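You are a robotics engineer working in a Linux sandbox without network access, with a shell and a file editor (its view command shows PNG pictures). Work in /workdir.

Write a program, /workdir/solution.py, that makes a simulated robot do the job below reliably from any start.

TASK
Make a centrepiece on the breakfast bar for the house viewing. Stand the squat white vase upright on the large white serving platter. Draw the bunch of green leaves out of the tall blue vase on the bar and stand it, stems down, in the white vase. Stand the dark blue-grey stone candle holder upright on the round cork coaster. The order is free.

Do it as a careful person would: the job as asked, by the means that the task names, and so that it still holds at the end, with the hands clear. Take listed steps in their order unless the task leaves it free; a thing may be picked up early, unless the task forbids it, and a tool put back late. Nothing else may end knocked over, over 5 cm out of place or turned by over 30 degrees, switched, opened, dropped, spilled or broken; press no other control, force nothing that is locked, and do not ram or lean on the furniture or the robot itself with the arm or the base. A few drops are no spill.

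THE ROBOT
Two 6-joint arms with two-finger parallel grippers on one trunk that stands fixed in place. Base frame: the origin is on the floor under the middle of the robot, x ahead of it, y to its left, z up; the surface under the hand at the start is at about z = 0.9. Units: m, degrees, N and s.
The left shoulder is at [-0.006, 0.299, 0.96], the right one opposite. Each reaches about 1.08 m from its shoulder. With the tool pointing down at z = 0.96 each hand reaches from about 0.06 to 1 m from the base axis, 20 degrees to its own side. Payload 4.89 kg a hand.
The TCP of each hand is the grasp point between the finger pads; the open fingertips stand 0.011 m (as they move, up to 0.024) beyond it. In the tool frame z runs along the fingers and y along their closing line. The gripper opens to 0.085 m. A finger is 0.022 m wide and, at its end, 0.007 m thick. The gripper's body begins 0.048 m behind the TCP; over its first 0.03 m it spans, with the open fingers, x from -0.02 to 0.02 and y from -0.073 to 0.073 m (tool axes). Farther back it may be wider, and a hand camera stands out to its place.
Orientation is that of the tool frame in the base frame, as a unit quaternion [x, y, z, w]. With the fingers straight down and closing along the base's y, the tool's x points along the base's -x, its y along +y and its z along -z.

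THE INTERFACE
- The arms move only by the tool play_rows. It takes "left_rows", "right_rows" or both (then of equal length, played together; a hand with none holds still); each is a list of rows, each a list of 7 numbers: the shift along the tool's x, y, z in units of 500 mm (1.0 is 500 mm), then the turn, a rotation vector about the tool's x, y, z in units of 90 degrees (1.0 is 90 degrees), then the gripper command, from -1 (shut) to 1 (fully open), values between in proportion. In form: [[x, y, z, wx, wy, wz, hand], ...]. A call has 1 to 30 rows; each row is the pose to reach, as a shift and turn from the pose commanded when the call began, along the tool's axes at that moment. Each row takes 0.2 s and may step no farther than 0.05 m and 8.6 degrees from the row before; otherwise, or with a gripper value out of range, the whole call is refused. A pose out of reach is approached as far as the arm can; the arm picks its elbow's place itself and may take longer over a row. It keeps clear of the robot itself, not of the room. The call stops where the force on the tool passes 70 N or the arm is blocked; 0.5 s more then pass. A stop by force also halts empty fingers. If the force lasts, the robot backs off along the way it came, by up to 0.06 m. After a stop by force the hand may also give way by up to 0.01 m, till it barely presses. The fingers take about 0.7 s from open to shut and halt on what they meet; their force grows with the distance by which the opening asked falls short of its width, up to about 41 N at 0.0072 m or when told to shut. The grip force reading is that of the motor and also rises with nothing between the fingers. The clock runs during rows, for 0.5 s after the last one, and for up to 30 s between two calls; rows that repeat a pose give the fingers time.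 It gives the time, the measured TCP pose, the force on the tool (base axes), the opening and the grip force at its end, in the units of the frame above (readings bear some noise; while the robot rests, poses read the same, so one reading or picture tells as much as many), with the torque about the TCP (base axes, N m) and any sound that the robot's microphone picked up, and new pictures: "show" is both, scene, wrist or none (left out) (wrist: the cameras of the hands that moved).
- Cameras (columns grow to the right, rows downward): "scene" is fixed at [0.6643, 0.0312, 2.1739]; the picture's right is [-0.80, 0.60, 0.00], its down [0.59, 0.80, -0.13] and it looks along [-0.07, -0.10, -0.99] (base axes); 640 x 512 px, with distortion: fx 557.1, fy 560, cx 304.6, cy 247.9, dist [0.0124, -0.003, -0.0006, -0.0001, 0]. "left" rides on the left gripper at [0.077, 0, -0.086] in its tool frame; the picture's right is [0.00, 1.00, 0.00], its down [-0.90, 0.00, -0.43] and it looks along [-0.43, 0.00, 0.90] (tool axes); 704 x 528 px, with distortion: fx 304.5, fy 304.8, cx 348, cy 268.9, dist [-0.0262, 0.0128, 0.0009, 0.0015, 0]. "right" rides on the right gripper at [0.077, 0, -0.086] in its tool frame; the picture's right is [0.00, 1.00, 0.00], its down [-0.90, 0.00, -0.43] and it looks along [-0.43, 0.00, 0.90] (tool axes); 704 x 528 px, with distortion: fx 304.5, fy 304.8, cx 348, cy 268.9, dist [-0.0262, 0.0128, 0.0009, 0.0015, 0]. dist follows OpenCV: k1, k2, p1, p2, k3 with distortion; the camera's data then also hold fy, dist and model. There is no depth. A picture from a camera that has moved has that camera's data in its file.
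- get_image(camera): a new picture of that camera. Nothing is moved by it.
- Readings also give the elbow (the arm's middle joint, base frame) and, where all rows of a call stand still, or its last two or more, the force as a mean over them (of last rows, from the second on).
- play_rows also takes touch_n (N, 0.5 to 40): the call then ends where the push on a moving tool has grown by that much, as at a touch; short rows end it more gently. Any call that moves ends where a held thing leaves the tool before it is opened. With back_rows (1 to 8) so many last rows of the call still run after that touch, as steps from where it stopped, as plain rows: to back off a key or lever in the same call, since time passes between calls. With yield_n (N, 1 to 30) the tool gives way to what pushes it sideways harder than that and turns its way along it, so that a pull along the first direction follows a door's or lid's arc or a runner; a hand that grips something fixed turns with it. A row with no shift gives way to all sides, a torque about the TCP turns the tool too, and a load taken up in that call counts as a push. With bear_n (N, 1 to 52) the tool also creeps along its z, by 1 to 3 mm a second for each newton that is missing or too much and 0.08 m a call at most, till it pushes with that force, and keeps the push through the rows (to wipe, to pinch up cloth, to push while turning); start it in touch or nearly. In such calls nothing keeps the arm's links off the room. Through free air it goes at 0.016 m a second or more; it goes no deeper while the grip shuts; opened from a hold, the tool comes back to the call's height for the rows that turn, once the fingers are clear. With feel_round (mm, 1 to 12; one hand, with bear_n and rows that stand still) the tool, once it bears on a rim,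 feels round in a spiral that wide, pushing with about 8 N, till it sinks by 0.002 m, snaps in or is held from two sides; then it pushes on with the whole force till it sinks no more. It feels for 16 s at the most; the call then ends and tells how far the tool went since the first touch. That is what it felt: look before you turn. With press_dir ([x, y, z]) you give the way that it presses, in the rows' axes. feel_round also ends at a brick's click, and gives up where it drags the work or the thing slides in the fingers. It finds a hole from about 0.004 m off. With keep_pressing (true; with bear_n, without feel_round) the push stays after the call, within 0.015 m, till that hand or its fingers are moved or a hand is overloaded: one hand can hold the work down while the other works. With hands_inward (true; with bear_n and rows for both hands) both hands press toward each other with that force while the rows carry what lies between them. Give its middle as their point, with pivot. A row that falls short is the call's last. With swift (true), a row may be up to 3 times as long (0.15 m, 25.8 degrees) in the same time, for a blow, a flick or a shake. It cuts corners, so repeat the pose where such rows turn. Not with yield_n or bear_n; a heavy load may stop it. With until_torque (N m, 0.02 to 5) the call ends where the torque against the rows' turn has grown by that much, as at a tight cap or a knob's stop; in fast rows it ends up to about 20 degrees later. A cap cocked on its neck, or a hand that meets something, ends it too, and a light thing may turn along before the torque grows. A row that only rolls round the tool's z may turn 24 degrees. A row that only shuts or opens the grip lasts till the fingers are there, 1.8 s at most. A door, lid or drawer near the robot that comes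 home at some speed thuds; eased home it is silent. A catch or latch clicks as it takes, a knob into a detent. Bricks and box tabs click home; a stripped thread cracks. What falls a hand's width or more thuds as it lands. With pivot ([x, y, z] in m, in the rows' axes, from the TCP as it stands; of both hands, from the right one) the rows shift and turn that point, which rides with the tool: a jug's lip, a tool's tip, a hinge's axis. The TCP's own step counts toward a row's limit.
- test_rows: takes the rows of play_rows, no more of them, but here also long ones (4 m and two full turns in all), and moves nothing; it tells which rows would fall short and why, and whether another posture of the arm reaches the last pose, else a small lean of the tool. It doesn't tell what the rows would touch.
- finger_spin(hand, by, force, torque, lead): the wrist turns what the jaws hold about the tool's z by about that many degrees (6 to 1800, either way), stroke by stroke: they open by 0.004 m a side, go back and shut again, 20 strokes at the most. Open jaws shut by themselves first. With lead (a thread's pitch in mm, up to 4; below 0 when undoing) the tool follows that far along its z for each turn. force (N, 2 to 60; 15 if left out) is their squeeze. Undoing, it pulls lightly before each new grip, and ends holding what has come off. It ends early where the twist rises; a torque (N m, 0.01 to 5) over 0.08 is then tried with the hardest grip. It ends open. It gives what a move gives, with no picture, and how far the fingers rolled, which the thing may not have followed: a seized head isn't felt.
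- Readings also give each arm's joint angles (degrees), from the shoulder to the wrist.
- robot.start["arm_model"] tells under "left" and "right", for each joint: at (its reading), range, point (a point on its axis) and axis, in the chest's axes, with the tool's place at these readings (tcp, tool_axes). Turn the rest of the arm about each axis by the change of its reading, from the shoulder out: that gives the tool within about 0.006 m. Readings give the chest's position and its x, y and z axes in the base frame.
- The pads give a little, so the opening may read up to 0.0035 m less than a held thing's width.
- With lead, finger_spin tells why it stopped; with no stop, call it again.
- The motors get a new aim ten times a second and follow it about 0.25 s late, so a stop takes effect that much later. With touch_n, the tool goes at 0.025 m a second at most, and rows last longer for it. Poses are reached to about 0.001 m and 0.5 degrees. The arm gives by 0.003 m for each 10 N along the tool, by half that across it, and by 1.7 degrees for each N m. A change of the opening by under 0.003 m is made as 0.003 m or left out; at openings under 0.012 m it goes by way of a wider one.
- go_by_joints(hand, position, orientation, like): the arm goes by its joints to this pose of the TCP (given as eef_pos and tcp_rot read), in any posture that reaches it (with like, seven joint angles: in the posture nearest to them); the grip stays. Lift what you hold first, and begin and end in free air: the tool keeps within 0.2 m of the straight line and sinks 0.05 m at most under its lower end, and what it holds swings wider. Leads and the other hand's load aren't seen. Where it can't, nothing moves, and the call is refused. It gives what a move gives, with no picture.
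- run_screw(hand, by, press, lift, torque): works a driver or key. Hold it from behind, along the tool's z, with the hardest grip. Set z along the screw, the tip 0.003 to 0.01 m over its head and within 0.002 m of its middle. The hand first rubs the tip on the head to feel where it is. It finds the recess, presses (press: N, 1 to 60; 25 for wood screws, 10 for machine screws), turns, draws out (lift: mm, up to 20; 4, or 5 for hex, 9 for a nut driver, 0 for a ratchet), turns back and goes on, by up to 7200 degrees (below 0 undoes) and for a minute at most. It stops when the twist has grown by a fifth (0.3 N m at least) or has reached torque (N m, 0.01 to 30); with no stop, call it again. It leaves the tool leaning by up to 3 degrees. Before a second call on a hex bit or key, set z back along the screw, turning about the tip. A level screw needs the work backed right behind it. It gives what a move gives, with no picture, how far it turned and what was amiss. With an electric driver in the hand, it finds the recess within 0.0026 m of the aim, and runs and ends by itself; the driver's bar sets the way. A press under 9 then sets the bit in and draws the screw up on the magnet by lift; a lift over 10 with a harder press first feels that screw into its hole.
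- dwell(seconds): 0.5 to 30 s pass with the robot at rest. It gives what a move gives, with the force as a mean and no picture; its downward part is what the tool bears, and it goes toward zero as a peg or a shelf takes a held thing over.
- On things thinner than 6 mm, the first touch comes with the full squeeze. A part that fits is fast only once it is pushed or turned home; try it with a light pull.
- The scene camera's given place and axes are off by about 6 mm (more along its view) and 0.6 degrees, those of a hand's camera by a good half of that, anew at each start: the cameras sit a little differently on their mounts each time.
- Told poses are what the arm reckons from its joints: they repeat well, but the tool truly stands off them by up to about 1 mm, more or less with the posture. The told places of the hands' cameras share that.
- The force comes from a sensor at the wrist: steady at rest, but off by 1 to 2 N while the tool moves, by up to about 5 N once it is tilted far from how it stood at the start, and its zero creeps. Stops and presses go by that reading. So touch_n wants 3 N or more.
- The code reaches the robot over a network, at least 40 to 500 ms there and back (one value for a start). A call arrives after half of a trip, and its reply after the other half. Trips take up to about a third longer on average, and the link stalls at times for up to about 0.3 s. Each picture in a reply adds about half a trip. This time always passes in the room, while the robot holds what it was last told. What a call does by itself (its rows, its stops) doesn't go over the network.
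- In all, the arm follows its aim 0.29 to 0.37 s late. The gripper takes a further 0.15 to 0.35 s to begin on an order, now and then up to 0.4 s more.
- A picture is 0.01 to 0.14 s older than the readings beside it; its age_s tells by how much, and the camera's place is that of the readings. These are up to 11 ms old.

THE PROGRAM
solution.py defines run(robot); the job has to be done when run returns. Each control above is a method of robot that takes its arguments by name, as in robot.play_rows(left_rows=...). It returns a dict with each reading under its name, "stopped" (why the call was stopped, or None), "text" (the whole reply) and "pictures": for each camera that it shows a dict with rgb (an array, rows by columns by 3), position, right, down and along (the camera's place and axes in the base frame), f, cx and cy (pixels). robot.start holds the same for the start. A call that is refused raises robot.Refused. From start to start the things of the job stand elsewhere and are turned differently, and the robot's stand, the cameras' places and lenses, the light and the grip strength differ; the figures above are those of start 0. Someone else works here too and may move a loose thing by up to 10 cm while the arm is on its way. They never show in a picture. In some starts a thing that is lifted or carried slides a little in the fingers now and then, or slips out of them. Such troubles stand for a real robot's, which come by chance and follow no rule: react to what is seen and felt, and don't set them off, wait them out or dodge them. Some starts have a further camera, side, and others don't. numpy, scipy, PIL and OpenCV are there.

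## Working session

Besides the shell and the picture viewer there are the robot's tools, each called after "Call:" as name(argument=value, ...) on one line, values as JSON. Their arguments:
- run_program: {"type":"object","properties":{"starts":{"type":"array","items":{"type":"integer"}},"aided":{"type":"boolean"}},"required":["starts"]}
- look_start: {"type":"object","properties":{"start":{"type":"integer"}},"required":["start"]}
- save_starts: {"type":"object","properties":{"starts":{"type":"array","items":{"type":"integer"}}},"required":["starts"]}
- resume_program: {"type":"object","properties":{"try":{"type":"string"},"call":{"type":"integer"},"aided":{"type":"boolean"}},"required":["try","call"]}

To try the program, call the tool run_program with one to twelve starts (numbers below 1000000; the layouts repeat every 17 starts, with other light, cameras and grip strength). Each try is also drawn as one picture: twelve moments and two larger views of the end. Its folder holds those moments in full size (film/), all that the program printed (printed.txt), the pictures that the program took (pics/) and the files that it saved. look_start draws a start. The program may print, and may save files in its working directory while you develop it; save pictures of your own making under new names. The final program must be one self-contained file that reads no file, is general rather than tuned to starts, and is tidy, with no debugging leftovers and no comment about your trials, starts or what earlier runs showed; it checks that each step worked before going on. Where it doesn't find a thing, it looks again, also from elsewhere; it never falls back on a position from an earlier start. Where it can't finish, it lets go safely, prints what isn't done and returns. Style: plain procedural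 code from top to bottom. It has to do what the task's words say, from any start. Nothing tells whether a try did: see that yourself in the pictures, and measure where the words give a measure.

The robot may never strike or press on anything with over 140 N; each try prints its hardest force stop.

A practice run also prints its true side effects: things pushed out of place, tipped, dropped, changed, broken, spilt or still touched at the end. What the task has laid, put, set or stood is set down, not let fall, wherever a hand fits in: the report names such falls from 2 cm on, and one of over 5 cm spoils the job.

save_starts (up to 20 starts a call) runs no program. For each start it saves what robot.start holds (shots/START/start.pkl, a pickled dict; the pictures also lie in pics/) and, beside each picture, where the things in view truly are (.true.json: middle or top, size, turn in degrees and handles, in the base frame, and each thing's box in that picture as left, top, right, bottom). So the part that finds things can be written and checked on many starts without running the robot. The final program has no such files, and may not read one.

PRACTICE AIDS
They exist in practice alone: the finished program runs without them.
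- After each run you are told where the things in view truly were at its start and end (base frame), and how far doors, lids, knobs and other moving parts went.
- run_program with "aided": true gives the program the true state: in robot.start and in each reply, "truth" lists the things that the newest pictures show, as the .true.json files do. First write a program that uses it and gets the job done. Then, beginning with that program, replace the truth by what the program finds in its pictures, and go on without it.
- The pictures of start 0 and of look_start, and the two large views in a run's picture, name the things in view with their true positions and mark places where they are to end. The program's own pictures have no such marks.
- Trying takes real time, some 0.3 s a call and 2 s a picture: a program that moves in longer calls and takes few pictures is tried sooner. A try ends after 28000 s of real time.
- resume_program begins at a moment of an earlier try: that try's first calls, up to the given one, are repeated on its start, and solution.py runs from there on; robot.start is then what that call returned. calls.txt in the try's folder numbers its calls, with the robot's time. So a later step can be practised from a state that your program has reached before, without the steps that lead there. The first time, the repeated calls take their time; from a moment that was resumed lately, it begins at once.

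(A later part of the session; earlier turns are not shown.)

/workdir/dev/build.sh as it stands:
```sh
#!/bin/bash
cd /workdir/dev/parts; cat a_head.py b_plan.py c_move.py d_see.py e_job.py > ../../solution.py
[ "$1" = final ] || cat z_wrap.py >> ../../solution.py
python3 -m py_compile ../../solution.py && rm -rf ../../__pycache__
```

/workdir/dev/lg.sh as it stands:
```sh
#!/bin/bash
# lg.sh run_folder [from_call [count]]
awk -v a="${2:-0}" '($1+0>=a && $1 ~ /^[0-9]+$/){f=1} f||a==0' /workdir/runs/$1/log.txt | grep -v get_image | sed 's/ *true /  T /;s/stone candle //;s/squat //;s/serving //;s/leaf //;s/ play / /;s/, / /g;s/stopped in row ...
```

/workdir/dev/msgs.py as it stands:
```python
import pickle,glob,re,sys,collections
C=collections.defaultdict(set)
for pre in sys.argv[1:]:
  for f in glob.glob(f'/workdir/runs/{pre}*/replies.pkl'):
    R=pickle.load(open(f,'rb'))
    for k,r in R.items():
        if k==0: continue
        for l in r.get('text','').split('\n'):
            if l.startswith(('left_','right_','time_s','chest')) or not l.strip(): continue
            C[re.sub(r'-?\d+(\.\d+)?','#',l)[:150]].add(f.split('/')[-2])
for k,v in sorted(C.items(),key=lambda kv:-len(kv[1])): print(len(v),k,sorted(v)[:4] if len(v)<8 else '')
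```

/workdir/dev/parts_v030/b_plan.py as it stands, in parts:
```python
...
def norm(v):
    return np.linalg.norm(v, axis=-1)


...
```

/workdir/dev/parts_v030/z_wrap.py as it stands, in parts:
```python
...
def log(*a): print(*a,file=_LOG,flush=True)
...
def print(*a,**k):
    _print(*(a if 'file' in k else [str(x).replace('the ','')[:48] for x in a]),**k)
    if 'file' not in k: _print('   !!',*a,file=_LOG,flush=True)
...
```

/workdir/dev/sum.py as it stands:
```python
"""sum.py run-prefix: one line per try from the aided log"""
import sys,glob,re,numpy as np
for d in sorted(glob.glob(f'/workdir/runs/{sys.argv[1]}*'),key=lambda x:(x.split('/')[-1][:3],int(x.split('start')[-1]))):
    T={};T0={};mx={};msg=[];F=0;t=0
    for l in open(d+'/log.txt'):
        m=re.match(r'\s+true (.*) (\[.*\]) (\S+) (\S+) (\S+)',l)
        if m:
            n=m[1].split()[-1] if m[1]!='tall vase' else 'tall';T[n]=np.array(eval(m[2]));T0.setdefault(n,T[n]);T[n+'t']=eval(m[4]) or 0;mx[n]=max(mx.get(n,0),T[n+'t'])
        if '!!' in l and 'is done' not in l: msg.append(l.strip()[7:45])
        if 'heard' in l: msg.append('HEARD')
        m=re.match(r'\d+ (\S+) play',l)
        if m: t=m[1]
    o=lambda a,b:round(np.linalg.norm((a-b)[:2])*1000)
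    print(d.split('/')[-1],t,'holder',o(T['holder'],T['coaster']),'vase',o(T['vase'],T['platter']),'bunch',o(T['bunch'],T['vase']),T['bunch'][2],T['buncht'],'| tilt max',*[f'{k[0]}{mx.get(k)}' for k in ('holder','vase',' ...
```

Call:
run_program(starts=[40,41,45,110,125,5,22,39,19,36], aided=true)

```text
start 40: the program ran to its end; ended at 274 s after 150 calls; force stops 0; side effects: none; picture: runs/030_start40/film.png
truly, at the start (base frame, m): stone candle holder middle [0.734, -0.272, 0.962], turned -68.0 degrees; coaster middle [0.498, 0.292, 0.903], turned 25.0 degrees; squat vase middle [0.917, 0.017, 0.988], turned -59.0 degrees; serving platter middle [0.608, -0.055, 0.912], turned 93.0 degrees; leaf bunch middle [0.8, -0.32, 1.092], turned -90.0 degrees
truly, at the end (base frame, m): stone candle holder middle [0.5, 0.297, 0.968], turned -25.0 degrees; coaster middle [0.498, 0.291, 0.903], turned 25.0 degrees; squat vase middle [0.611, -0.05, 0.993], turned -41.0 degrees; serving platter middle [0.608, -0.055, 0.912], turned 93.0 degrees; leaf bunch middle [0.61, -0.042, 1.107], turned -96.0 degrees
left hand was stopped: stopped in row 5 (left ha
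vase has moved by 0.056 m
The centrepiece is done.

start 41: the program ran to its end; ended at 255 s after 131 calls; force stops 0; side effects: none; picture: runs/030_start41/film.png
truly, at the start (base frame, m): stone candle holder middle [0.684, -0.222, 0.962], turned -68.0 degrees; coaster middle [0.444, 0.603, 0.903], turned -116.0 degrees; squat vase middle [0.849, -0.033, 0.988], turned 58.0 degrees; serving platter middle [0.497, 0.078, 0.912], turned 90.0 degrees; leaf bunch middle [0.75, -0.27, 1.092], turned -90.0 degrees
truly, at the end (base frame, m): stone candle holder middle [0.441, 0.6, 0.968], turned 52.0 degrees; coaster middle [0.444, 0.603, 0.903], turned -116.0 degrees; squat vase middle [0.493, 0.08, 0.993], turned 60.0 degrees; serving platter middle [0.497, 0.078, 0.912], turned 90.0 degrees; leaf bunch middle [0.486, 0.089, 1.105], turned -77.0 degrees
truly, parts that move: kettle switch turns from 0 (shut) to 14 (open) degrees: 0 at the start, 0 to 0 on the way, 0 at the end
vase has moved by 0.078 m
The centrepiece is done.

start 45: the program ran to its end; ended at 202 s after 112 calls; force stops 0; side effects: none; picture: runs/030_start45/film.png
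truly, at the start (base frame, m): stone candle holder middle [0.684, -0.322, 0.962], turned -68.0 degrees; coaster middle [0.414, 0.388, 0.903], turned 122.0 degrees; squat vase middle [0.768, -0.24, 0.988], turned -90.0 degrees; serving platter middle [0.699, 0.03, 0.912], turned -169.0 degrees; leaf bunch middle [0.75, -0.37, 1.092], turned -90.0 degrees; white vase top [0.768, -0.24, 0.906], turned -90.0 degrees
truly, at the end (base frame, m): stone candle holder middle [0.414, 0.387, 0.968], turned -28.0 degrees; coaster middle [0.414, 0.388, 0.903], turned 122.0 degrees; squat vase middle [0.69, 0.029, 0.993], turned -87.0 degrees; serving platter middle [0.699, 0.03, 0.912], turned -169.0 degrees; leaf bunch middle [0.682, 0.038, 1.104], turned -79.0 degrees
The centrepiece is done.

start 110: the program ran to its end; ended at 307 s after 141 calls; force stops 0; side effects: none; picture: runs/030_start110/film.png
truly, at the start (base frame, m): stone candle holder middle [0.684, -0.222, 0.962], turned -68.0 degrees; coaster middle [0.462, 0.624, 0.903], turned 105.0 degrees; squat vase middle [0.768, -0.14, 0.988], turned -90.0 degrees; serving platter middle [0.708, 0.152, 0.912], turned -171.0 degrees; leaf bunch middle [0.75, -0.27, 1.092], turned -90.0 degrees
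truly, at the end (base frame, m): stone candle holder middle [0.459, 0.63, 0.968], turned -1.0 degrees; coaster middle [0.462, 0.625, 0.903], turned 105.0 degrees; squat vase middle [0.702, 0.147, 0.993], turned -91.0 degrees; serving platter middle [0.708, 0.152, 0.912], turned -171.0 degrees; leaf bunch middle [0.695, 0.155, 1.104], turned -77.0 degrees
truly, parts that move: kettle switch turns from 0 (shut) to 14 (open) degrees: 0 at the start, 0 to 0 on the way, 0 at the end
left hand was stopped: stopped in row 5 (left ha
The centrepiece is done.

start 125: the program ran to its end; ended at 208 s after 118 calls; force stops 0; side effects: none; picture: runs/030_start125/film.png
truly, at the start (base frame, m): stone candle holder middle [0.734, -0.272, 0.962], turned -68.0 degrees; coaster middle [0.498, 0.292, 0.903], turned 25.0 degrees; squat vase middle [0.917, 0.017, 0.988], turned -59.0 degrees; serving platter middle [0.608, -0.055, 0.912], turned 93.0 degrees; leaf bunch middle [0.8, -0.32, 1.092], turned -90.0 degrees
truly, at the end (base frame, m): stone candle holder middle [0.498, 0.293, 0.968], turned -18.0 degrees; coaster middle [0.498, 0.292, 0.903], turned 25.0 degrees; squat vase middle [0.603, -0.051, 0.993], turned -58.0 degrees; serving platter middle [0.608, -0.055, 0.912], turned 93.0 degrees; leaf bunch middle [0.596, -0.042, 1.104], turned -87.0 degrees
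The centrepiece is done.

start 5: the program ran to its end; ended at 314 s after 174 calls; force stops 0; side effects: none; picture: runs/030_start5/film.png
truly, at the start (base frame, m): stone candle holder middle [0.684, -0.222, 0.962], turned -68.0 degrees; coaster middle [0.374, 0.41, 0.903], turned 97.0 degrees; squat vase middle [0.735, -0.028, 0.988], turned 19.0 degrees; serving platter middle [0.451, -0.007, 0.912], turned 73.0 degrees; leaf bunch middle [0.75, -0.27, 1.092], turned -90.0 degrees
truly, at the end (base frame, m): stone candle holder middle [0.379, 0.41, 0.968], turned -14.0 degrees; coaster middle [0.374, 0.411, 0.903], turned 98.0 degrees; squat vase middle [0.452, -0.006, 0.993], turned 18.0 degrees; serving platter middle [0.451, -0.007, 0.912], turned 73.0 degrees; leaf bunch middle [0.45, 0.002, 1.107], turned -82.0 degrees
right hand was stopped: stopped in row 6 (right 
left hand was stopped: stopped in row 5 (left ha
vase has moved by 0.057 m
The centrepiece is done.

start 22: the program ran to its end; ended at 225 s after 114 calls; force stops 0; side effects: none; picture: runs/030_start22/film.png
truly, at the start (base frame, m): stone candle holder middle [0.684, -0.222, 0.962], turned -68.0 degrees; coaster middle [0.374, 0.41, 0.903], turned 97.0 degrees; squat vase middle [0.735, -0.028, 0.988], turned 19.0 degrees; serving platter middle [0.451, -0.007, 0.912], turned 73.0 degrees; leaf bunch middle [0.75, -0.27, 1.092], turned -90.0 degrees
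truly, at the end (base frame, m): stone candle holder middle [0.377, 0.411, 0.968], turned 18.0 degrees; coaster middle [0.375, 0.411, 0.903], turned 97.0 degrees; squat vase middle [0.455, -0.003, 0.993], turned 19.0 degrees; serving platter middle [0.451, -0.007, 0.912], turned 73.0 degrees; leaf bunch middle [0.448, 0.004, 1.105], turned -76.0 degrees
The centrepiece is done.

start 39: the program ran to its end; ended at 193 s after 118 calls; force stops 0; side effects: none; picture: runs/030_start39/film.png
truly, at the start (base frame, m): stone candle holder middle [0.684, -0.222, 0.962], turned -68.0 degrees; coaster middle [0.374, 0.41, 0.903], turned 97.0 degrees; squat vase middle [0.735, -0.028, 0.988], turned 19.0 degrees; serving platter middle [0.451, -0.007, 0.912], turned 73.0 degrees; leaf bunch middle [0.75, -0.27, 1.092], turned -90.0 degrees
truly, at the end (base frame, m): stone candle holder middle [0.371, 0.409, 0.968], turned 22.0 degrees; coaster middle [0.374, 0.41, 0.903], turned 97.0 degrees; squat vase middle [0.446, -0.01, 0.993], turned 19.0 degrees; serving platter middle [0.451, -0.007, 0.912], turned 73.0 degrees; leaf bunch middle [0.439, -0.001, 1.104], turned -78.0 degrees
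The centrepiece is done.

start 19: the program ran to its end; ended at 265 s after 139 calls; force stops 0; side effects: none; picture: runs/030_start19/film.png
truly, at the start (base frame, m): stone candle holder middle [0.734, -0.272, 0.962], turned -68.0 degrees; coaster middle [0.555, 0.416, 0.903], turned 24.0 degrees; squat vase middle [0.771, -0.095, 0.988], turned -40.0 degrees; serving platter middle [0.49, -0.07, 0.912], turned -156.0 degrees; leaf bunch middle [0.8, -0.32, 1.092], turned -90.0 degrees; white vase top [0.771, -0.095, 0.906], turned -40.0 degrees
truly, at the end (base frame, m): stone candle holder middle [0.553, 0.414, 0.968], turned -15.0 degrees; coaster middle [0.555, 0.416, 0.903], turned 24.0 degrees; squat vase middle [0.484, -0.076, 0.993], turned -37.0 degrees; serving platter middle [0.49, -0.07, 0.912], turned -156.0 degrees; leaf bunch middle [0.477, -0.068, 1.104], turned -84.0 degrees
truly, parts that move: kettle switch turns from 0 (shut) to 14 (open) degrees: 0 at the start, 0 to 0 on the way, 0 at the end
left hand was stopped: stopped in row 5 (left ha
The centrepiece is done.

start 36: the program ran to its end; ended at 241 s after 116 calls; force stops 0; side effects: none; picture: runs/030_start36/film.png
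truly, at the start (base frame, m): stone candle holder middle [0.734, -0.272, 0.962], turned -68.0 degrees; coaster middle [0.555, 0.416, 0.903], turned 24.0 degrees; squat vase middle [0.771, -0.095, 0.988], turned -40.0 degrees; serving platter middle [0.49, -0.07, 0.912], turned -156.0 degrees; leaf bunch middle [0.8, -0.32, 1.092], turned -90.0 degrees
truly, at the end (base frame, m): stone candle holder middle [0.566, 0.428, 0.968], turned -14.0 degrees; coaster middle [0.556, 0.417, 0.903], turned 24.0 degrees; squat vase middle [0.495, -0.06, 0.993], turned -40.0 degrees; serving platter middle [0.49, -0.07, 0.912], turned -156.0 degrees; leaf bunch middle [0.488, -0.051, 1.104], turned -84.0 degrees
truly, parts that move: kettle switch turns from 0 (shut) to 14 (open) degrees: 0 at the start, 0 to 0 on the way, 0 at the end
The centrepiece is done.
```

```bash
cd /workdir/dev; python3 sum.py 030 | cut -c1-220; python3 msgs.py 030 | cut -c1-120
```

```text
030_start5 313.6 holder 5 vase 1 bunch 8 1.107 12 | tilt max h3 v1 t1 b23 | moved ['right hand was stopped: stopped in row', 'left hand was stopped: stopped in row ', 'vase has moved by 0.057 m']
030_start19 263.3 holder 3 vase 8 bunch 11 1.104 3 | tilt max h1 v0 t1 b8 | moved ['left hand was stopped: stopped in row ']
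030_start22 223.1 holder 2 vase 6 bunch 10 1.105 0 | tilt max h1 v1 t1 b14 | moved 
030_start36 238.9 holder 15 vase 11 bunch 11 1.104 1 | tilt max h4 v1 t1 b11 | moved 
030_start39 192.6 holder 3 vase 6 bunch 11 1.104 3 | tilt max h0 v0 t1 b8 | moved 
030_start40 273.6 holder 6 vase 6 bunch 8 1.107 10 | tilt max h2 v5 t1 b18 | moved ['left hand was stopped: stopped in row ', 'vase has moved by 0.056 m']
030_start41 254.1 holder 4 vase 4 bunch 11 1.105 3 | tilt max h1 v1 t1 b13 | moved ['vase has moved by 0.078 m']
030_start45 201.4 holder 1 vase 9 bunch 12 1.104 1 | tilt max h1 v2 t1 b14 | moved 
030_start110 304.3 holder 6 vase 8 bunch 11 1.104 1 | tilt max h2 v1 t1 b6 | moved ['left hand was stopped: stopped in row ']
030_start125 207.2 holder 1 vase 6 bunch 11 1.104 4 | tilt max h1 v1 t1 b14 | moved 
10 left joints allow a turn about the tool's z of: [#, #] 
10 right joints allow a turn about the tool's z of: [#, #] 
10 taken 
10 stopped in row # (right hand): the force on the tool changed by as much as was asked; the commanded pose now lies on 
10 stopped in row # (left hand): the force on the tool changed by as much as was asked; the commanded pose now lies on t
4 stopped in row # (left hand): the held thing left the tool; the commanded pose is now the measured one ['030_start110'
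2 stopped in row # (right hand): the held thing left the tool; the commanded pose is now the measured one ['030_start110
```

```bash
cd /workdir/dev; grep -n "left the tool" ../runs/030_start110/log.txt ../runs/030_start5/log.txt | cut -c1-150; n=$(grep "right.*left the tool" ../runs/030_start110/log.txt | cut -d' ' -f1); W=140 ./lg.sh 030_start110 $((n-4)) 22; echo; W=150 ./lg.sh 030_start36 0 70 | grep -v "T \(platter\|vase\|bunch\|tall\|mug\|teal\)\|locate \(vase\|platter\|tall\)"
```

```text
../runs/030_start110/log.txt:127:62 128.4 play left 5 [0.7251, -0.0412, 1.1039] F [-1.1, -1.5, -0.2] w 0.0 22.4   stopped in row 5 (left hand): the he
../runs/030_start110/log.txt:129:   !! the left hand was stopped: stopped in row 5 (left hand): the held thing left the tool; the commanded pose is no
../runs/030_start110/log.txt:213:111 234.5 play right 2 [0.7346, -0.2835, 1.1399] F [2.0, 1.4, 0.1] w 0.06 29.0   stopped in row 2 (right hand): the h
../runs/030_start5/log.txt:39:18 33.2 play right 6 [0.643, -0.1963, 1.0404] F [-0.8, 0.7, 1.3] w 0.0561 30.6   stopped in row 6 (right hand): the held
../runs/030_start5/log.txt:41:   !! the right hand was stopped: stopped in row 6 (right hand): the held thing left the tool; the commanded pose is now
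../runs/030_start5/log.txt:160:84 144.8 play left 5 [0.6708, 0.0141, 1.1035] F [1.7, 0.0, 0.3] w 0.0447 0.1   stopped in row 5 (left hand): the held t
../runs/030_start5/log.txt:162:   !! the left hand was stopped: stopped in row 5 (left hand): the held thing left the tool; the commanded pose is now 
   # locate tall vase [761 -282 900] err [3 -1] q 0.58 [-0.11 0.4 0.18]
109 227.6 right 7 [0.6713 -0.2881 1.1403] F [2.3 1.5 0.1] w 0.0853 0.1   
110 231.6 right 8 [0.7364 -0.2837 1.1405] F [1.6 1.0 0.5] w 0.0853 0.1  touch STOP touch
  T bunch [0.758 -0.271 1.093] -89.0 4 0.903
  T tall vase [0.759 -0.28 1.014] -90.0 1 0.9
111 234.5 right 2 [0.7346 -0.2835 1.1399] F [2.0 1.4 0.1] w 0.06 29.0   STOP the held thing left the tool
  T bunch [0.758 -0.273 1.104] -94.0 4 0.914
  T tall vase [0.758 -0.281 1.013] -90.0 0 0.9
112 235.8 right 1 [0.7345 -0.2834 1.1398] F [1.9 1.5 0.0] w 0.06 37.9   
113 237.9 right 5 [0.7347 -0.2833 1.1897] F [2.5 1.6 -0.7] w 0.0595 37.3   
  T bunch [0.758 -0.273 1.154] -94.0 5 0.964
114 240.8 right 9 [0.73 -0.2839 1.3104] F [2.6 1.9 -0.9] w 0.0595 36.9   
  T bunch [0.753 -0.273 1.274] -94.0 5 1.084
115 243.6 right 8 [0.7138 -0.2851 1.4194] F [2.3 1.7 -0.8] w 0.0595 37.1   
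  T bunch [0.737 -0.275 1.383] -94.0 5 1.193
116 245.8 right 5 [0.655 -0.2888 1.4201] F [2.9 2.3 -0.5] w 0.0595 37.3   
  T bunch [0.678 -0.278 1.384] -94.0 5 1.194
117 247.2 right 2 [0.6552 -0.2889 1.4201] F [2.9 2.2 -0.6] w 0.0595 37.1   
  T bunch [0.679 -0.278 1.384] -94.0 5 1.194
118 248.7 right 1 [0.6552 -0.2889 1.4201] F [2.9 1.8 -0.7] w 0.0595 37.8   
119 250.2 left 2 [0.4201 0.3797 1.3804] F [0.2 -0.6 0.7] w 0.0853 0.0   
120 253.7 right 11 [0.6747 -0.071 1.4035] F [2.5 1.6 -1.1] w 0.0595 37.1   

  T holder [0.734 -0.272 0.962] -68.0 0 0.9
  T coaster [0.555 0.416 0.903] 24.0 0 0.9
1 3.2 left 11 [0.4206 0.3803 1.3797] F [-0.9 1.7 0.1] w 0.0851 0.0   
2 5.6 right 7 [0.4203 -0.3802 1.3799] F [0.5 1.2 -0.3] w 0.0851 0.0   
   # map_foliage [800 -330 1175] 1.71
   # locate holder [738 -266 900] err [4 6] q 0.74 [0.32 0.34 0.39]
   # locate coaster [562 424 900] err [7 8] q 0.96 [0.47 0.4 0.49]
   # find_surroundings err [8 4]
   # plan_carry holder 6.7 right p30 y-30 y30
   # plan_carry vase 7.0 left p45 y-90 y-90
6 19.7 right 13 [0.6467 -0.214 1.0559] F [3.5 2.8 -1.4] w 0.0851 0.1   
   # locate holder [732 -265 900] err [-2 7] q 0.45 [0.45]
8 22.7 right 4 [0.6704 -0.2302 1.0422] F [3.2 3.1 -1.4] w 0.0851 0.0  touch 
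   # locate holder [732 -265 900] err [-2 7] q 0.44 [0.44]
10 25.6 right 4 [0.6918 -0.2421 1.027] F [3.2 2.5 -2.0] w 0.0851 0.1  touch 
   # locate holder [732 -265 900] err [-2 7] q 0.42 [0.42]
12 29.8 right 5 [0.7366 -0.2679 0.9976] F [3.3 3.0 -1.9] w 0.0851 0.1  touch 
13 32.6 right 2 [0.7363 -0.2682 0.9982] F [3.9 2.5 2.0] w 0.0671 23.6   
  T holder [0.737 -0.269 0.962] -67.0 0 0.9
14 33.9 right 1 [0.7363 -0.2682 0.9982] F [4.6 2.5 2.0] w 0.0671 24.0   
16 36.4 right 5 [0.737 -0.2672 1.0384] F [3.7 2.6 -7.4] w 0.0671 24.1   
  T holder [0.738 -0.268 1.002] -66.0 0 0.94
   # check_hold foot [737 -267 941] tilt 0 err [-1 1 1]
18 39.6 right 6 [0.6936 -0.2429 1.0406] F [3.7 2.9 -7.9] w 0.0671 23.9   
  T holder [0.694 -0.244 1.004] -67.0 0 0.942
  T holder [0.695 -0.244 1.004] -67.0 0 0.942
   # check_hold foot [693 -243 944] tilt 0 err [-1 1 2]
20 43.4 right 7 [0.6772 -0.142 1.0396] F [3.5 2.6 -7.4] w 0.0671 24.1   
  T holder [0.678 -0.143 1.003] -59.0 0 0.941
   # check_hold foot [677 -142 943] tilt 0 err [-1 1 2]
22 46.7 right 7 [0.6596 -0.0411 1.0395] F [3.0 2.7 -7.4] w 0.0664 22.3   
  T holder [0.66 -0.041 1.001] -56.0 1 0.939
   # check_hold foot [657 -40 939] tilt 2 err [-1 0 0]
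24 49.9 right 7 [0.6442 0.06 1.0437] F [2.8 2.2 -6.9] w 0.0652 20.3   
  T holder [0.645 0.06 1.003] -52.0 1 0.94
   # check_hold foot [642 60 941] tilt 2 err [-1 0 0]
26 53.1 right 7 [0.6276 0.1601 1.0452] F [1.8 2.4 -6.8] w 0.0652 19.6   
  T holder [0.629 0.16 1.004] -44.0 1 0.941
  T holder [0.629 0.16 1.004] -45.0 1 0.942
   # check_hold foot [625 160 942] tilt 3 err [-2 0 0]
28 56.2 right 6 [0.6056 0.2486 1.0453] F [1.6 2.2 -6.5] w 0.0652 19.8   
  T holder [0.607 0.249 1.005] -34.0 1 0.942
   # check_hold foot [603 248 942] tilt 2 err [-1 -1 -1]
30 59.2 right 6 [0.5834 0.336 1.0459] F [2.3 2.3 -5.7] w 0.0652 20.3   
  T holder [0.584 0.337 1.005] -24.0 1 0.942
  T holder [0.585 0.336 1.005] -24.0 1 0.942
   # check_hold foot [580 335 943] tilt 3 err [-2 0 0]
32 62.2 right 6 [0.5615 0.4241 1.0464] F [1.3 1.7 -4.7] w 0.0652 19.9   
  T holder [0.562 0.425 1.006] -14.0 1 0.943
  T holder [0.562 0.425 1.005] -14.0 1 0.943
   # check_hold foot [559 422 943] tilt 3 err [-1 -1 0]
  T holder [0.563 0.425 1.005] -14.0 1 0.943
   # locate coaster [555 422 900] err [0 6] q 0.26 [0.19 0.06 -0.03 0.07]
36 66.0 right 3 [0.5606 0.4232 1.0464] F [1.7 2.3 -5.2] w 0.0652 20.4   
  T holder [0.563 0.425 1.006] -14.0 4 0.94
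37 68.8 right 9 [0.5603 0.4226 1.0104] F [2.6 2.6 -1.5] w 0.0652 20.7  touch STOP touch
  T holder [0.562 0.424 0.97] -14.0 3 0.905
  T coaster [0.554 0.416 0.903] 24.0 0 0.9
38 70.8 right 2 [0.5601 0.4227 1.0104] F [1.3 2.0 1.2] w 0.0851 0.0   
  T holder [0.566 0.428 0.968] -14.0 0 0.906
  T coaster [0.556 0.417 0.903] 24.0 0 0.9
39 73.2 right 7 [0.4757 0.3745 1.0609] F [1.6 2.4 1.0] w 0.0851 0.0   
```

```bash
cd /workdir; cat > dev/t46.py <<'E'
import re,glob,numpy as np
rows=[]
for f in sorted(glob.glob('/workdir/runs/02[025]_*/log.txt')+glob.glob('/workdir/runs/019_*/log.txt')+glob.glob('/workdir/runs/030_*/log.txt')):
    L=open(f).read().split('\n');sv=None;fin=None
    T={}
    for i,l in enumerate(L):
        m=re.match(r'\s+true (stone candle holder|coaster) (\[.*\])',l)
        if m: T[m[1][-6:]]=np.array(eval(m[2]))
    off=np.linalg.norm((T['holder']-T['oaster'])[:2])*1000
    hold=False;r=None
    for l in L:
        if 'check_hold' in l: hold=True
        if 'map_foliage' in l: hold=False
        m=re.match(r'\s+# locate coaster \[.*?\] err \[(-?\d+), (-?\d+)\] q (\S+) \[(.*)\]',l)
        if m:
            e=np.hypot(int(m[1]),int(m[2]))
            if hold: r=(f.split('/')[-2],sv,e,float(m[3]),m[4],off)
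            else: sv=e
    if r: rows.append(r)
A=np.array([[r[1],r[2],r[3],r[5]] for r in rows]);print(len(A))
for n,c in zip(('survey','close','q','final'),A.T): print(n,np.percentile(c,[10,50,75,90,100]).round(2))
for r in sorted(rows,key=lambda r:-r[5])[:10]: print(r[0],*np.round(r[1:4],2),r[4],round(r[5]))
print(sorted(A[:,1].round())[-12:])
E
python3 dev/t46.py
```

```text
58
survey [ 2.    4.3   6.2   8.21 10.63]
close [ 1.41  4.12  7.07  8.32 12.81]
q [0.22 0.33 0.38 0.42 0.49]
final [ 1.41  4.47  7.51 10.85 15.23]
025_start120 4.12 7.07 0.31 0.18, 0.06, 0.13, 0.01 15
030_start36 10.63 6.0 0.26 0.19, 0.06, -0.03, 0.07 15
019_start33 6.71 10.82 0.23 0.17, 0.06, 0.04, 0.0 15
020_start42 8.6 5.0 0.17 0.0, 0.14, 0.04, 0.0 12
019_start35 6.71 4.12 0.29 0.21, 0.07, 0.08, 0.01 11
019_start37 3.0 1.41 0.23 0.08, 0.1, 0.06, 0.13 11
020_start48 8.94 8.06 0.37 0.17, 0.07, 0.15, 0.2 11
025_start129 6.71 2.24 0.27 0.11, 0.07, 0.15, 0.0 11
019_start40 4.0 4.24 0.44 0.22, 0.08, 0.23, 0.13 11
022_start116 8.06 1.41 0.3 0.16, 0.07, 0.13, 0.14 9
[np.float64(7.0), np.float64(8.0), np.float64(8.0), np.float64(8.0), np.float64(8.0), np.float64(8.0), np.float64(8.0), np.float64(9.0), np.float64(9.0), np.float64(10.0), np.float64(11.0), np.float64(13.0)]
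```

```bash
cd /workdir/dev; ./build.sh final; cp ../solution.py solution_v031.py; grep -n -i "start \|trial\|debug\|truth\|open(\|pickle\|run [0-9]" ../solution.py | cut -c1-150; awk 'length>120' ../solution.py | wc -l; md5sum ../solution.py
```

```text
915:    start = np.append(pose(hand)[0][:2], hover[0][2]), pose(hand)[1]
1171:    start = robot.start
0
336ac02809c71880bfe716781ba809ca  ../solution.py
```

Call:
run_program(starts=[200,201,202,203,204,205,206,207,208,209,210,211])

```text
start 200: the program ran to its end; ended at 209 s after 114 calls; force stops 0; side effects: none; picture: runs/031_start200/film.png
truly, at the start (base frame, m): stone candle holder middle [0.734, -0.272, 0.962], turned -68.0 degrees; coaster middle [0.518, 0.341, 0.903], turned 97.0 degrees; squat vase middle [0.888, -0.084, 0.988], turned -5.0 degrees; serving platter middle [0.448, -0.101, 0.912], turned 23.0 degrees; leaf bunch middle [0.8, -0.32, 1.092], turned -90.0 degrees
truly, at the end (base frame, m): stone candle holder middle [0.521, 0.339, 0.968], turned -8.0 degrees; coaster middle [0.518, 0.341, 0.903], turned 97.0 degrees; squat vase middle [0.447, -0.102, 0.993], turned -5.0 degrees; serving platter middle [0.448, -0.101, 0.912], turned 23.0 degrees; leaf bunch middle [0.44, -0.093, 1.104], turned -82.0 degrees
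The centrepiece is done.

start 201: the program ran to its end; ended at 229 s after 133 calls; force stops 0; side effects: none; picture: runs/031_start201/film.png
truly, at the start (base frame, m): stone candle holder middle [0.734, -0.272, 0.962], turned -68.0 degrees; coaster middle [0.519, 0.559, 0.903], turned 57.0 degrees; squat vase middle [0.937, -0.103, 0.988], turned -113.0 degrees; serving platter middle [0.427, 0.043, 0.912], turned 113.0 degrees; leaf bunch middle [0.8, -0.32, 1.092], turned -90.0 degrees
truly, at the end (base frame, m): stone candle holder middle [0.519, 0.562, 0.968], turned 81.0 degrees; coaster middle [0.519, 0.558, 0.903], turned 57.0 degrees; squat vase middle [0.428, 0.043, 0.993], turned -73.0 degrees; serving platter middle [0.427, 0.043, 0.912], turned 113.0 degrees; leaf bunch middle [0.42, 0.051, 1.104], turned -71.0 degrees
truly, parts that move: kettle switch turns from 0 (shut) to 14 (open) degrees: 0 at the start, 0 to 0 on the way, 0 at the end
the holder has moved by 0.058 m
The centrepiece is done.

start 202: the program ran to its end; ended at 198 s after 118 calls; force stops 0; side effects: none; picture: runs/031_start202/film.png
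truly, at the start (base frame, m): stone candle holder middle [0.684, -0.272, 0.962], turned -68.0 degrees; coaster middle [0.43, 0.452, 0.903], turned 18.0 degrees; squat vase middle [0.954, -0.115, 0.988], turned 133.0 degrees; serving platter middle [0.438, -0.044, 0.912], turned -157.0 degrees; leaf bunch middle [0.75, -0.32, 1.092], turned -90.0 degrees
truly, at the end (base frame, m): stone candle holder middle [0.429, 0.454, 0.968], turned 5.0 degrees; coaster middle [0.429, 0.452, 0.903], turned 18.0 degrees; squat vase middle [0.436, -0.045, 0.993], turned 153.0 degrees; serving platter middle [0.438, -0.044, 0.912], turned -157.0 degrees; leaf bunch middle [0.429, -0.037, 1.105], turned -80.0 degrees
the holder has slipped
The centrepiece is done.

start 203: the program ran to its end; ended at 195 s after 116 calls; force stops 0; side effects: none; picture: runs/031_start203/film.png
truly, at the start (base frame, m): stone candle holder middle [0.684, -0.322, 0.962], turned -68.0 degrees; coaster middle [0.46, 0.44, 0.903], turned -151.0 degrees; squat vase middle [0.779, -0.162, 0.988], turned -173.0 degrees; serving platter middle [0.454, 0.01, 0.912], turned -96.0 degrees; leaf bunch middle [0.75, -0.37, 1.092], turned -90.0 degrees
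truly, at the end (base frame, m): stone candle holder middle [0.461, 0.445, 0.968], turned 12.0 degrees; coaster middle [0.46, 0.44, 0.903], turned -151.0 degrees; squat vase middle [0.448, 0.009, 0.993], turned -172.0 degrees; serving platter middle [0.454, 0.01, 0.912], turned -96.0 degrees; leaf bunch middle [0.44, 0.014, 1.106], turned -76.0 degrees
truly, parts that move: kettle switch turns from 0 (shut) to 14 (open) degrees: 0 at the start, 0 to 0 on the way, 0 at the end
The centrepiece is done.

start 204: the program ran to its end; ended at 261 s after 147 calls; force stops 0; side effects: none; picture: runs/031_start204/film.png
truly, at the start (base frame, m): stone candle holder middle [0.684, -0.322, 0.962], turned -68.0 degrees; coaster middle [0.418, 0.405, 0.903], turned -119.0 degrees; squat vase middle [0.924, -0.093, 0.988], turned 112.0 degrees; serving platter middle [0.677, -0.057, 0.912], turned -94.0 degrees; leaf bunch middle [0.75, -0.37, 1.092], turned -90.0 degrees; white vase top [0.924, -0.093, 0.906], turned 112.0 degrees
truly, at the end (base frame, m): stone candle holder middle [0.418, 0.403, 0.968], turned -75.0 degrees; coaster middle [0.418, 0.405, 0.903], turned -120.0 degrees; squat vase middle [0.672, -0.053, 0.993], turned 113.0 degrees; serving platter middle [0.677, -0.057, 0.912], turned -94.0 degrees; leaf bunch middle [0.666, -0.045, 1.105], turned -93.0 degrees
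the holder has moved by 0.046 m
the right hand was stopped: stopped in row 6 (right hand): the held thing left the tool; the commanded pose is now the measured one
The centrepiece is done.

start 205: the program ran to its end; ended at 218 s after 118 calls; force stops 0; side effects: none; picture: runs/031_start205/film.png
truly, at the start (base frame, m): stone candle holder middle [0.684, -0.272, 0.962], turned -68.0 degrees; coaster middle [0.392, 0.504, 0.903], turned 117.0 degrees; squat vase middle [0.65, -0.015, 0.988], turned -15.0 degrees; serving platter middle [0.377, 0.021, 0.912], turned -65.0 degrees; leaf bunch middle [0.75, -0.32, 1.092], turned -90.0 degrees; white vase top [0.65, -0.015, 0.906], turned -15.0 degrees
truly, at the end (base frame, m): stone candle holder middle [0.382, 0.501, 0.968], turned 34.0 degrees; coaster middle [0.392, 0.504, 0.903], turned 117.0 degrees; squat vase middle [0.375, 0.017, 0.993], turned -17.0 degrees; serving platter middle [0.377, 0.021, 0.912], turned -65.0 degrees; leaf bunch middle [0.367, 0.022, 1.105], turned -68.0 degrees
The centrepiece is done.

start 206: the program ran to its end; ended at 229 s after 116 calls; force stops 0; side effects: none; picture: runs/031_start206/film.png
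truly, at the start (base frame, m): stone candle holder middle [0.734, -0.272, 0.962], turned -68.0 degrees; coaster middle [0.555, 0.416, 0.903], turned 24.0 degrees; squat vase middle [0.771, -0.095, 0.988], turned -40.0 degrees; serving platter middle [0.49, -0.07, 0.912], turned -156.0 degrees; leaf bunch middle [0.8, -0.32, 1.092], turned -90.0 degrees; white vase top [0.771, -0.095, 0.906], turned -40.0 degrees
truly, at the end (base frame, m): stone candle holder middle [0.558, 0.422, 0.968], turned -13.0 degrees; coaster middle [0.556, 0.417, 0.903], turned 24.0 degrees; squat vase middle [0.491, -0.069, 0.993], turned -39.0 degrees; serving platter middle [0.49, -0.07, 0.912], turned -156.0 degrees; leaf bunch middle [0.484, -0.06, 1.104], turned -86.0 degrees
truly, parts that move: kettle switch turns from 0 (shut) to 14 (open) degrees: 0 at the start, 0 to 0 on the way, 0 at the end
The centrepiece is done.

start 207: the program ran to its end; ended at 220 s after 116 calls; force stops 0; side effects: none; picture: runs/031_start207/film.png
truly, at the start (base frame, m): stone candle holder middle [0.684, -0.272, 0.962], turned -68.0 degrees; coaster middle [0.501, 0.495, 0.903], turned 59.0 degrees; squat vase middle [0.857, -0.018, 0.988], turned -173.0 degrees; serving platter middle [0.433, -0.018, 0.912], turned -100.0 degrees; leaf bunch middle [0.75, -0.32, 1.092], turned -90.0 degrees; white vase top [0.857, -0.018, 0.906], turned -173.0 degrees
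truly, at the end (base frame, m): stone candle holder middle [0.502, 0.504, 0.968], turned 12.0 degrees; coaster middle [0.501, 0.495, 0.903], turned 59.0 degrees; squat vase middle [0.431, -0.02, 0.993], turned -173.0 degrees; serving platter middle [0.433, -0.018, 0.912], turned -100.0 degrees; leaf bunch middle [0.424, -0.012, 1.105], turned -76.0 degrees
truly, parts that move: kettle switch turns from 0 (shut) to 14 (open) degrees: 0 at the start, 0 to 0 on the way, 0 at the end
The centrepiece is done.

start 208: the program ran to its end; ended at 210 s after 114 calls; force stops 0; side effects: none; picture: runs/031_start208/film.png
truly, at the start (base frame, m): stone candle holder middle [0.684, -0.222, 0.962], turned -68.0 degrees; coaster middle [0.456, 0.4, 0.903], turned 122.0 degrees; squat vase middle [0.738, 0.022, 0.988], turned 67.0 degrees; serving platter middle [0.458, 0.005, 0.912], turned 82.0 degrees; leaf bunch middle [0.75, -0.27, 1.092], turned -90.0 degrees; white vase top [0.738, 0.022, 0.906], turned 67.0 degrees
truly, at the end (base frame, m): stone candle holder middle [0.454, 0.392, 0.968], turned -5.0 degrees; coaster middle [0.455, 0.399, 0.903], turned 122.0 degrees; squat vase middle [0.464, 0.007, 0.993], turned 68.0 degrees; serving platter middle [0.458, 0.005, 0.912], turned 82.0 degrees; leaf bunch middle [0.457, 0.015, 1.105], turned -78.0 degrees
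The centrepiece is done.

start 209: the program ran to its end; ended at 201 s after 114 calls; force stops 0; side effects: none; picture: runs/031_start209/film.png
truly, at the start (base frame, m): stone candle holder middle [0.684, -0.222, 0.962], turned -68.0 degrees; coaster middle [0.374, 0.41, 0.903], turned 97.0 degrees; squat vase middle [0.735, -0.028, 0.988], turned 19.0 degrees; serving platter middle [0.451, -0.007, 0.912], turned 73.0 degrees; leaf bunch middle [0.75, -0.27, 1.092], turned -90.0 degrees
truly, at the end (base frame, m): stone candle holder middle [0.374, 0.411, 0.968], turned 22.0 degrees; coaster middle [0.374, 0.41, 0.903], turned 97.0 degrees; squat vase middle [0.449, -0.006, 0.993], turned 19.0 degrees; serving platter middle [0.451, -0.007, 0.912], turned 73.0 degrees; leaf bunch middle [0.442, 0.002, 1.105], turned -78.0 degrees
The centrepiece is done.

start 210: the program ran to its end; ended at 351 s after 175 calls; force stops 0; side effects: none; picture: runs/031_start210/film.png
truly, at the start (base frame, m): stone candle holder middle [0.734, -0.272, 0.962], turned -68.0 degrees; coaster middle [0.498, 0.292, 0.903], turned 25.0 degrees; squat vase middle [0.917, 0.017, 0.988], turned -59.0 degrees; serving platter middle [0.608, -0.055, 0.912], turned 93.0 degrees; leaf bunch middle [0.8, -0.32, 1.092], turned -90.0 degrees; white vase top [0.917, 0.017, 0.906], turned -59.0 degrees
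truly, at the end (base frame, m): stone candle holder middle [0.491, 0.294, 0.968], turned -20.0 degrees; coaster middle [0.498, 0.292, 0.903], turned 25.0 degrees; squat vase middle [0.605, -0.059, 0.993], turned -60.0 degrees; serving platter middle [0.608, -0.055, 0.912], turned 93.0 degrees; leaf bunch middle [0.6, -0.049, 1.104], turned -89.0 degrees
the right hand was stopped: stopped in row 6 (right hand): the held thing left the tool; the commanded pose is now the measured one
the vase has moved by 0.078 m
the left hand was stopped: stopped in row 5 (left hand): the held thing left the tool; the commanded pose is now the measured one
The centrepiece is done.

start 211: the program ran to its end; ended at 202 s after 118 calls; force stops 0; side effects: none; picture: runs/031_start211/film.png
truly, at the start (base frame, m): stone candle holder middle [0.684, -0.222, 0.962], turned -68.0 degrees; coaster middle [0.444, 0.603, 0.903], turned -116.0 degrees; squat vase middle [0.849, -0.033, 0.988], turned 58.0 degrees; serving platter middle [0.497, 0.078, 0.912], turned 90.0 degrees; leaf bunch middle [0.75, -0.27, 1.092], turned -90.0 degrees
truly, at the end (base frame, m): stone candle holder middle [0.447, 0.611, 0.968], turned 52.0 degrees; coaster middle [0.444, 0.603, 0.903], turned -116.0 degrees; squat vase middle [0.499, 0.079, 0.993], turned 59.0 degrees; serving platter middle [0.497, 0.078, 0.912], turned 90.0 degrees; leaf bunch middle [0.492, 0.087, 1.105], turned -77.0 degrees
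truly, parts that move: kettle switch turns from 0 (shut) to 14 (open) degrees: 0 at the start, 0 to 0 on the way, 0 at the end
The centrepiece is done.
```

```bash
cd /workdir; ls runs/031_start200 runs/031_start200/film; head -5 runs/031_start200/calls.txt | cut -c1-200; grep -il "leant\|thud\|heard" runs/031_*/calls.txt runs/031_*/printed.txt; cat dev/mont.py
```

```text
runs/031_start200:
calls.txt
film
film.png
pics
printed.txt
solution.py

runs/031_start200/film:
00_0s.png
01_21s.png
02_39s.png
03_51s.png
04_66s.png
05_91s.png
06_108s.png
07_122s.png
08_135s.png
09_162s.png
10_195s.png
11_209s.png
1 2.6 s play_rows
2 4.9 s play_rows
3 5.1 s get_image
4 5.4 s get_image
5 5.8 s get_image
import sys,cv2,numpy as np
# mont.py out cols scale files...
out,cols,sc=sys.argv[1],int(sys.argv[2]),float(sys.argv[3])
ims=[]
for f in sys.argv[4:]:
    crop=None
    if '@' in f: f,c=f.split('@');crop=[int(v) for v in c.split(',')]
    im=cv2.imread(f)
    if crop: im=im[crop[1]:crop[3],crop[0]:crop[2]]
    im=cv2.resize(im,None,fx=sc,fy=sc,interpolation=cv2.INTER_CUBIC if sc>1 else cv2.INTER_AREA)
    cv2.putText(im,'/'.join(f.split('/')[-3::2])[-30:],(4,14),0,0.45,(0,255,255),1)
    ims.append(im)
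H=max(i.shape[0] for i in ims);W=max(i.shape[1] for i in ims)
ims=[cv2.copyMakeBorder(i,0,H-i.shape[0],0,W-i.shape[1],0) for i in ims]
while len(ims)%cols: ims.append(np.zeros_like(ims[0]))
cv2.imwrite(out,np.vstack([np.hstack(ims[i:i+cols]) for i in range(0,len(ims),cols)]))
```

View /workdir/runs/031_start210/film.png

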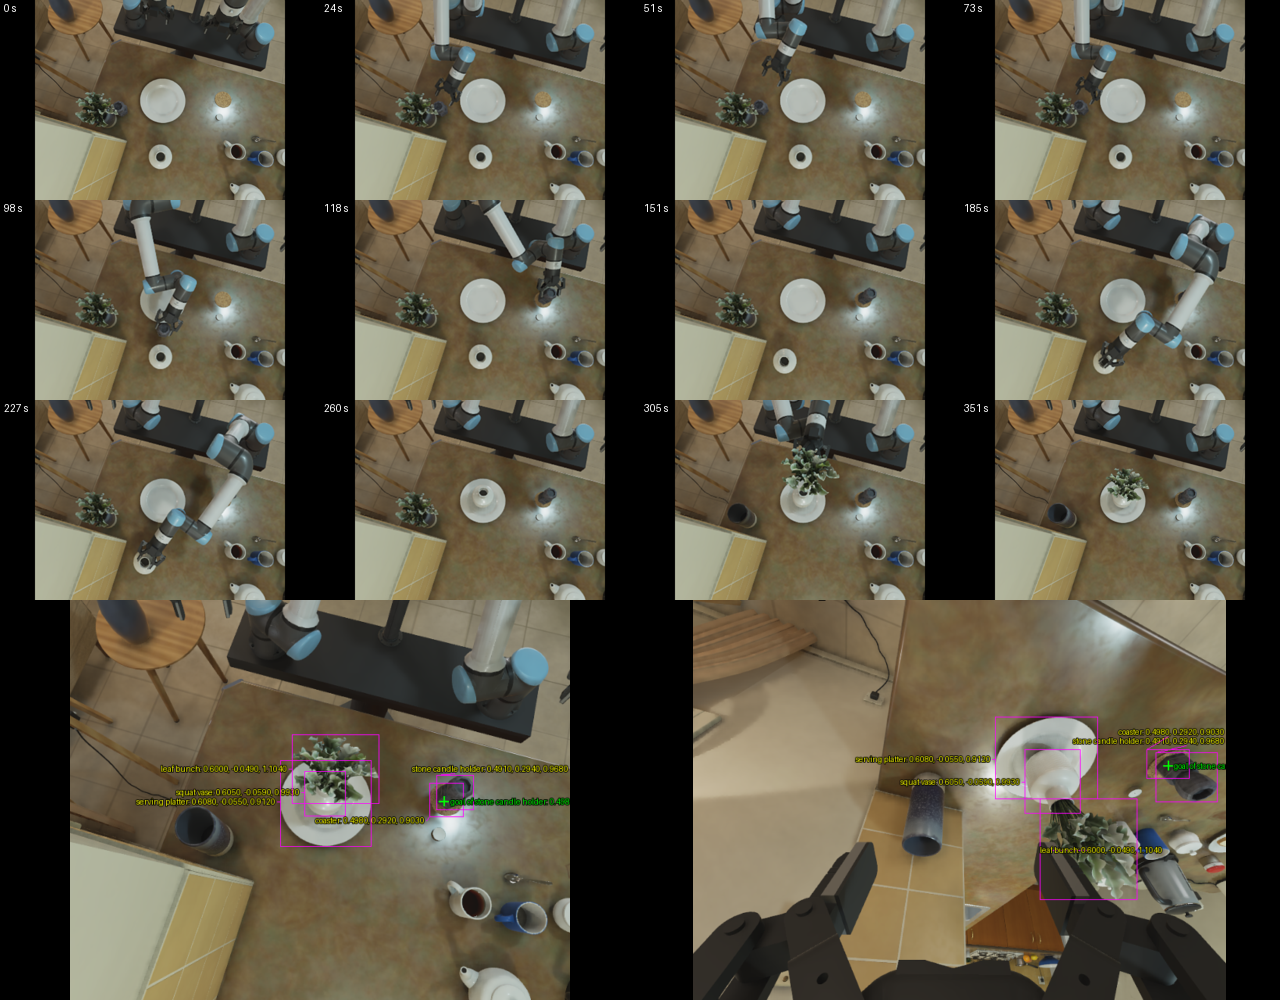

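```bash
cd /workdir/dev; ./build.sh; fs=""; for s in $(seq 200 211); do fs="$fs $(ls ../runs/031_start$s/pics/*_left.png | tail -1)"; done; python3 mont.py m.png 4 0.5 $fs
```

```text
(no output)
```

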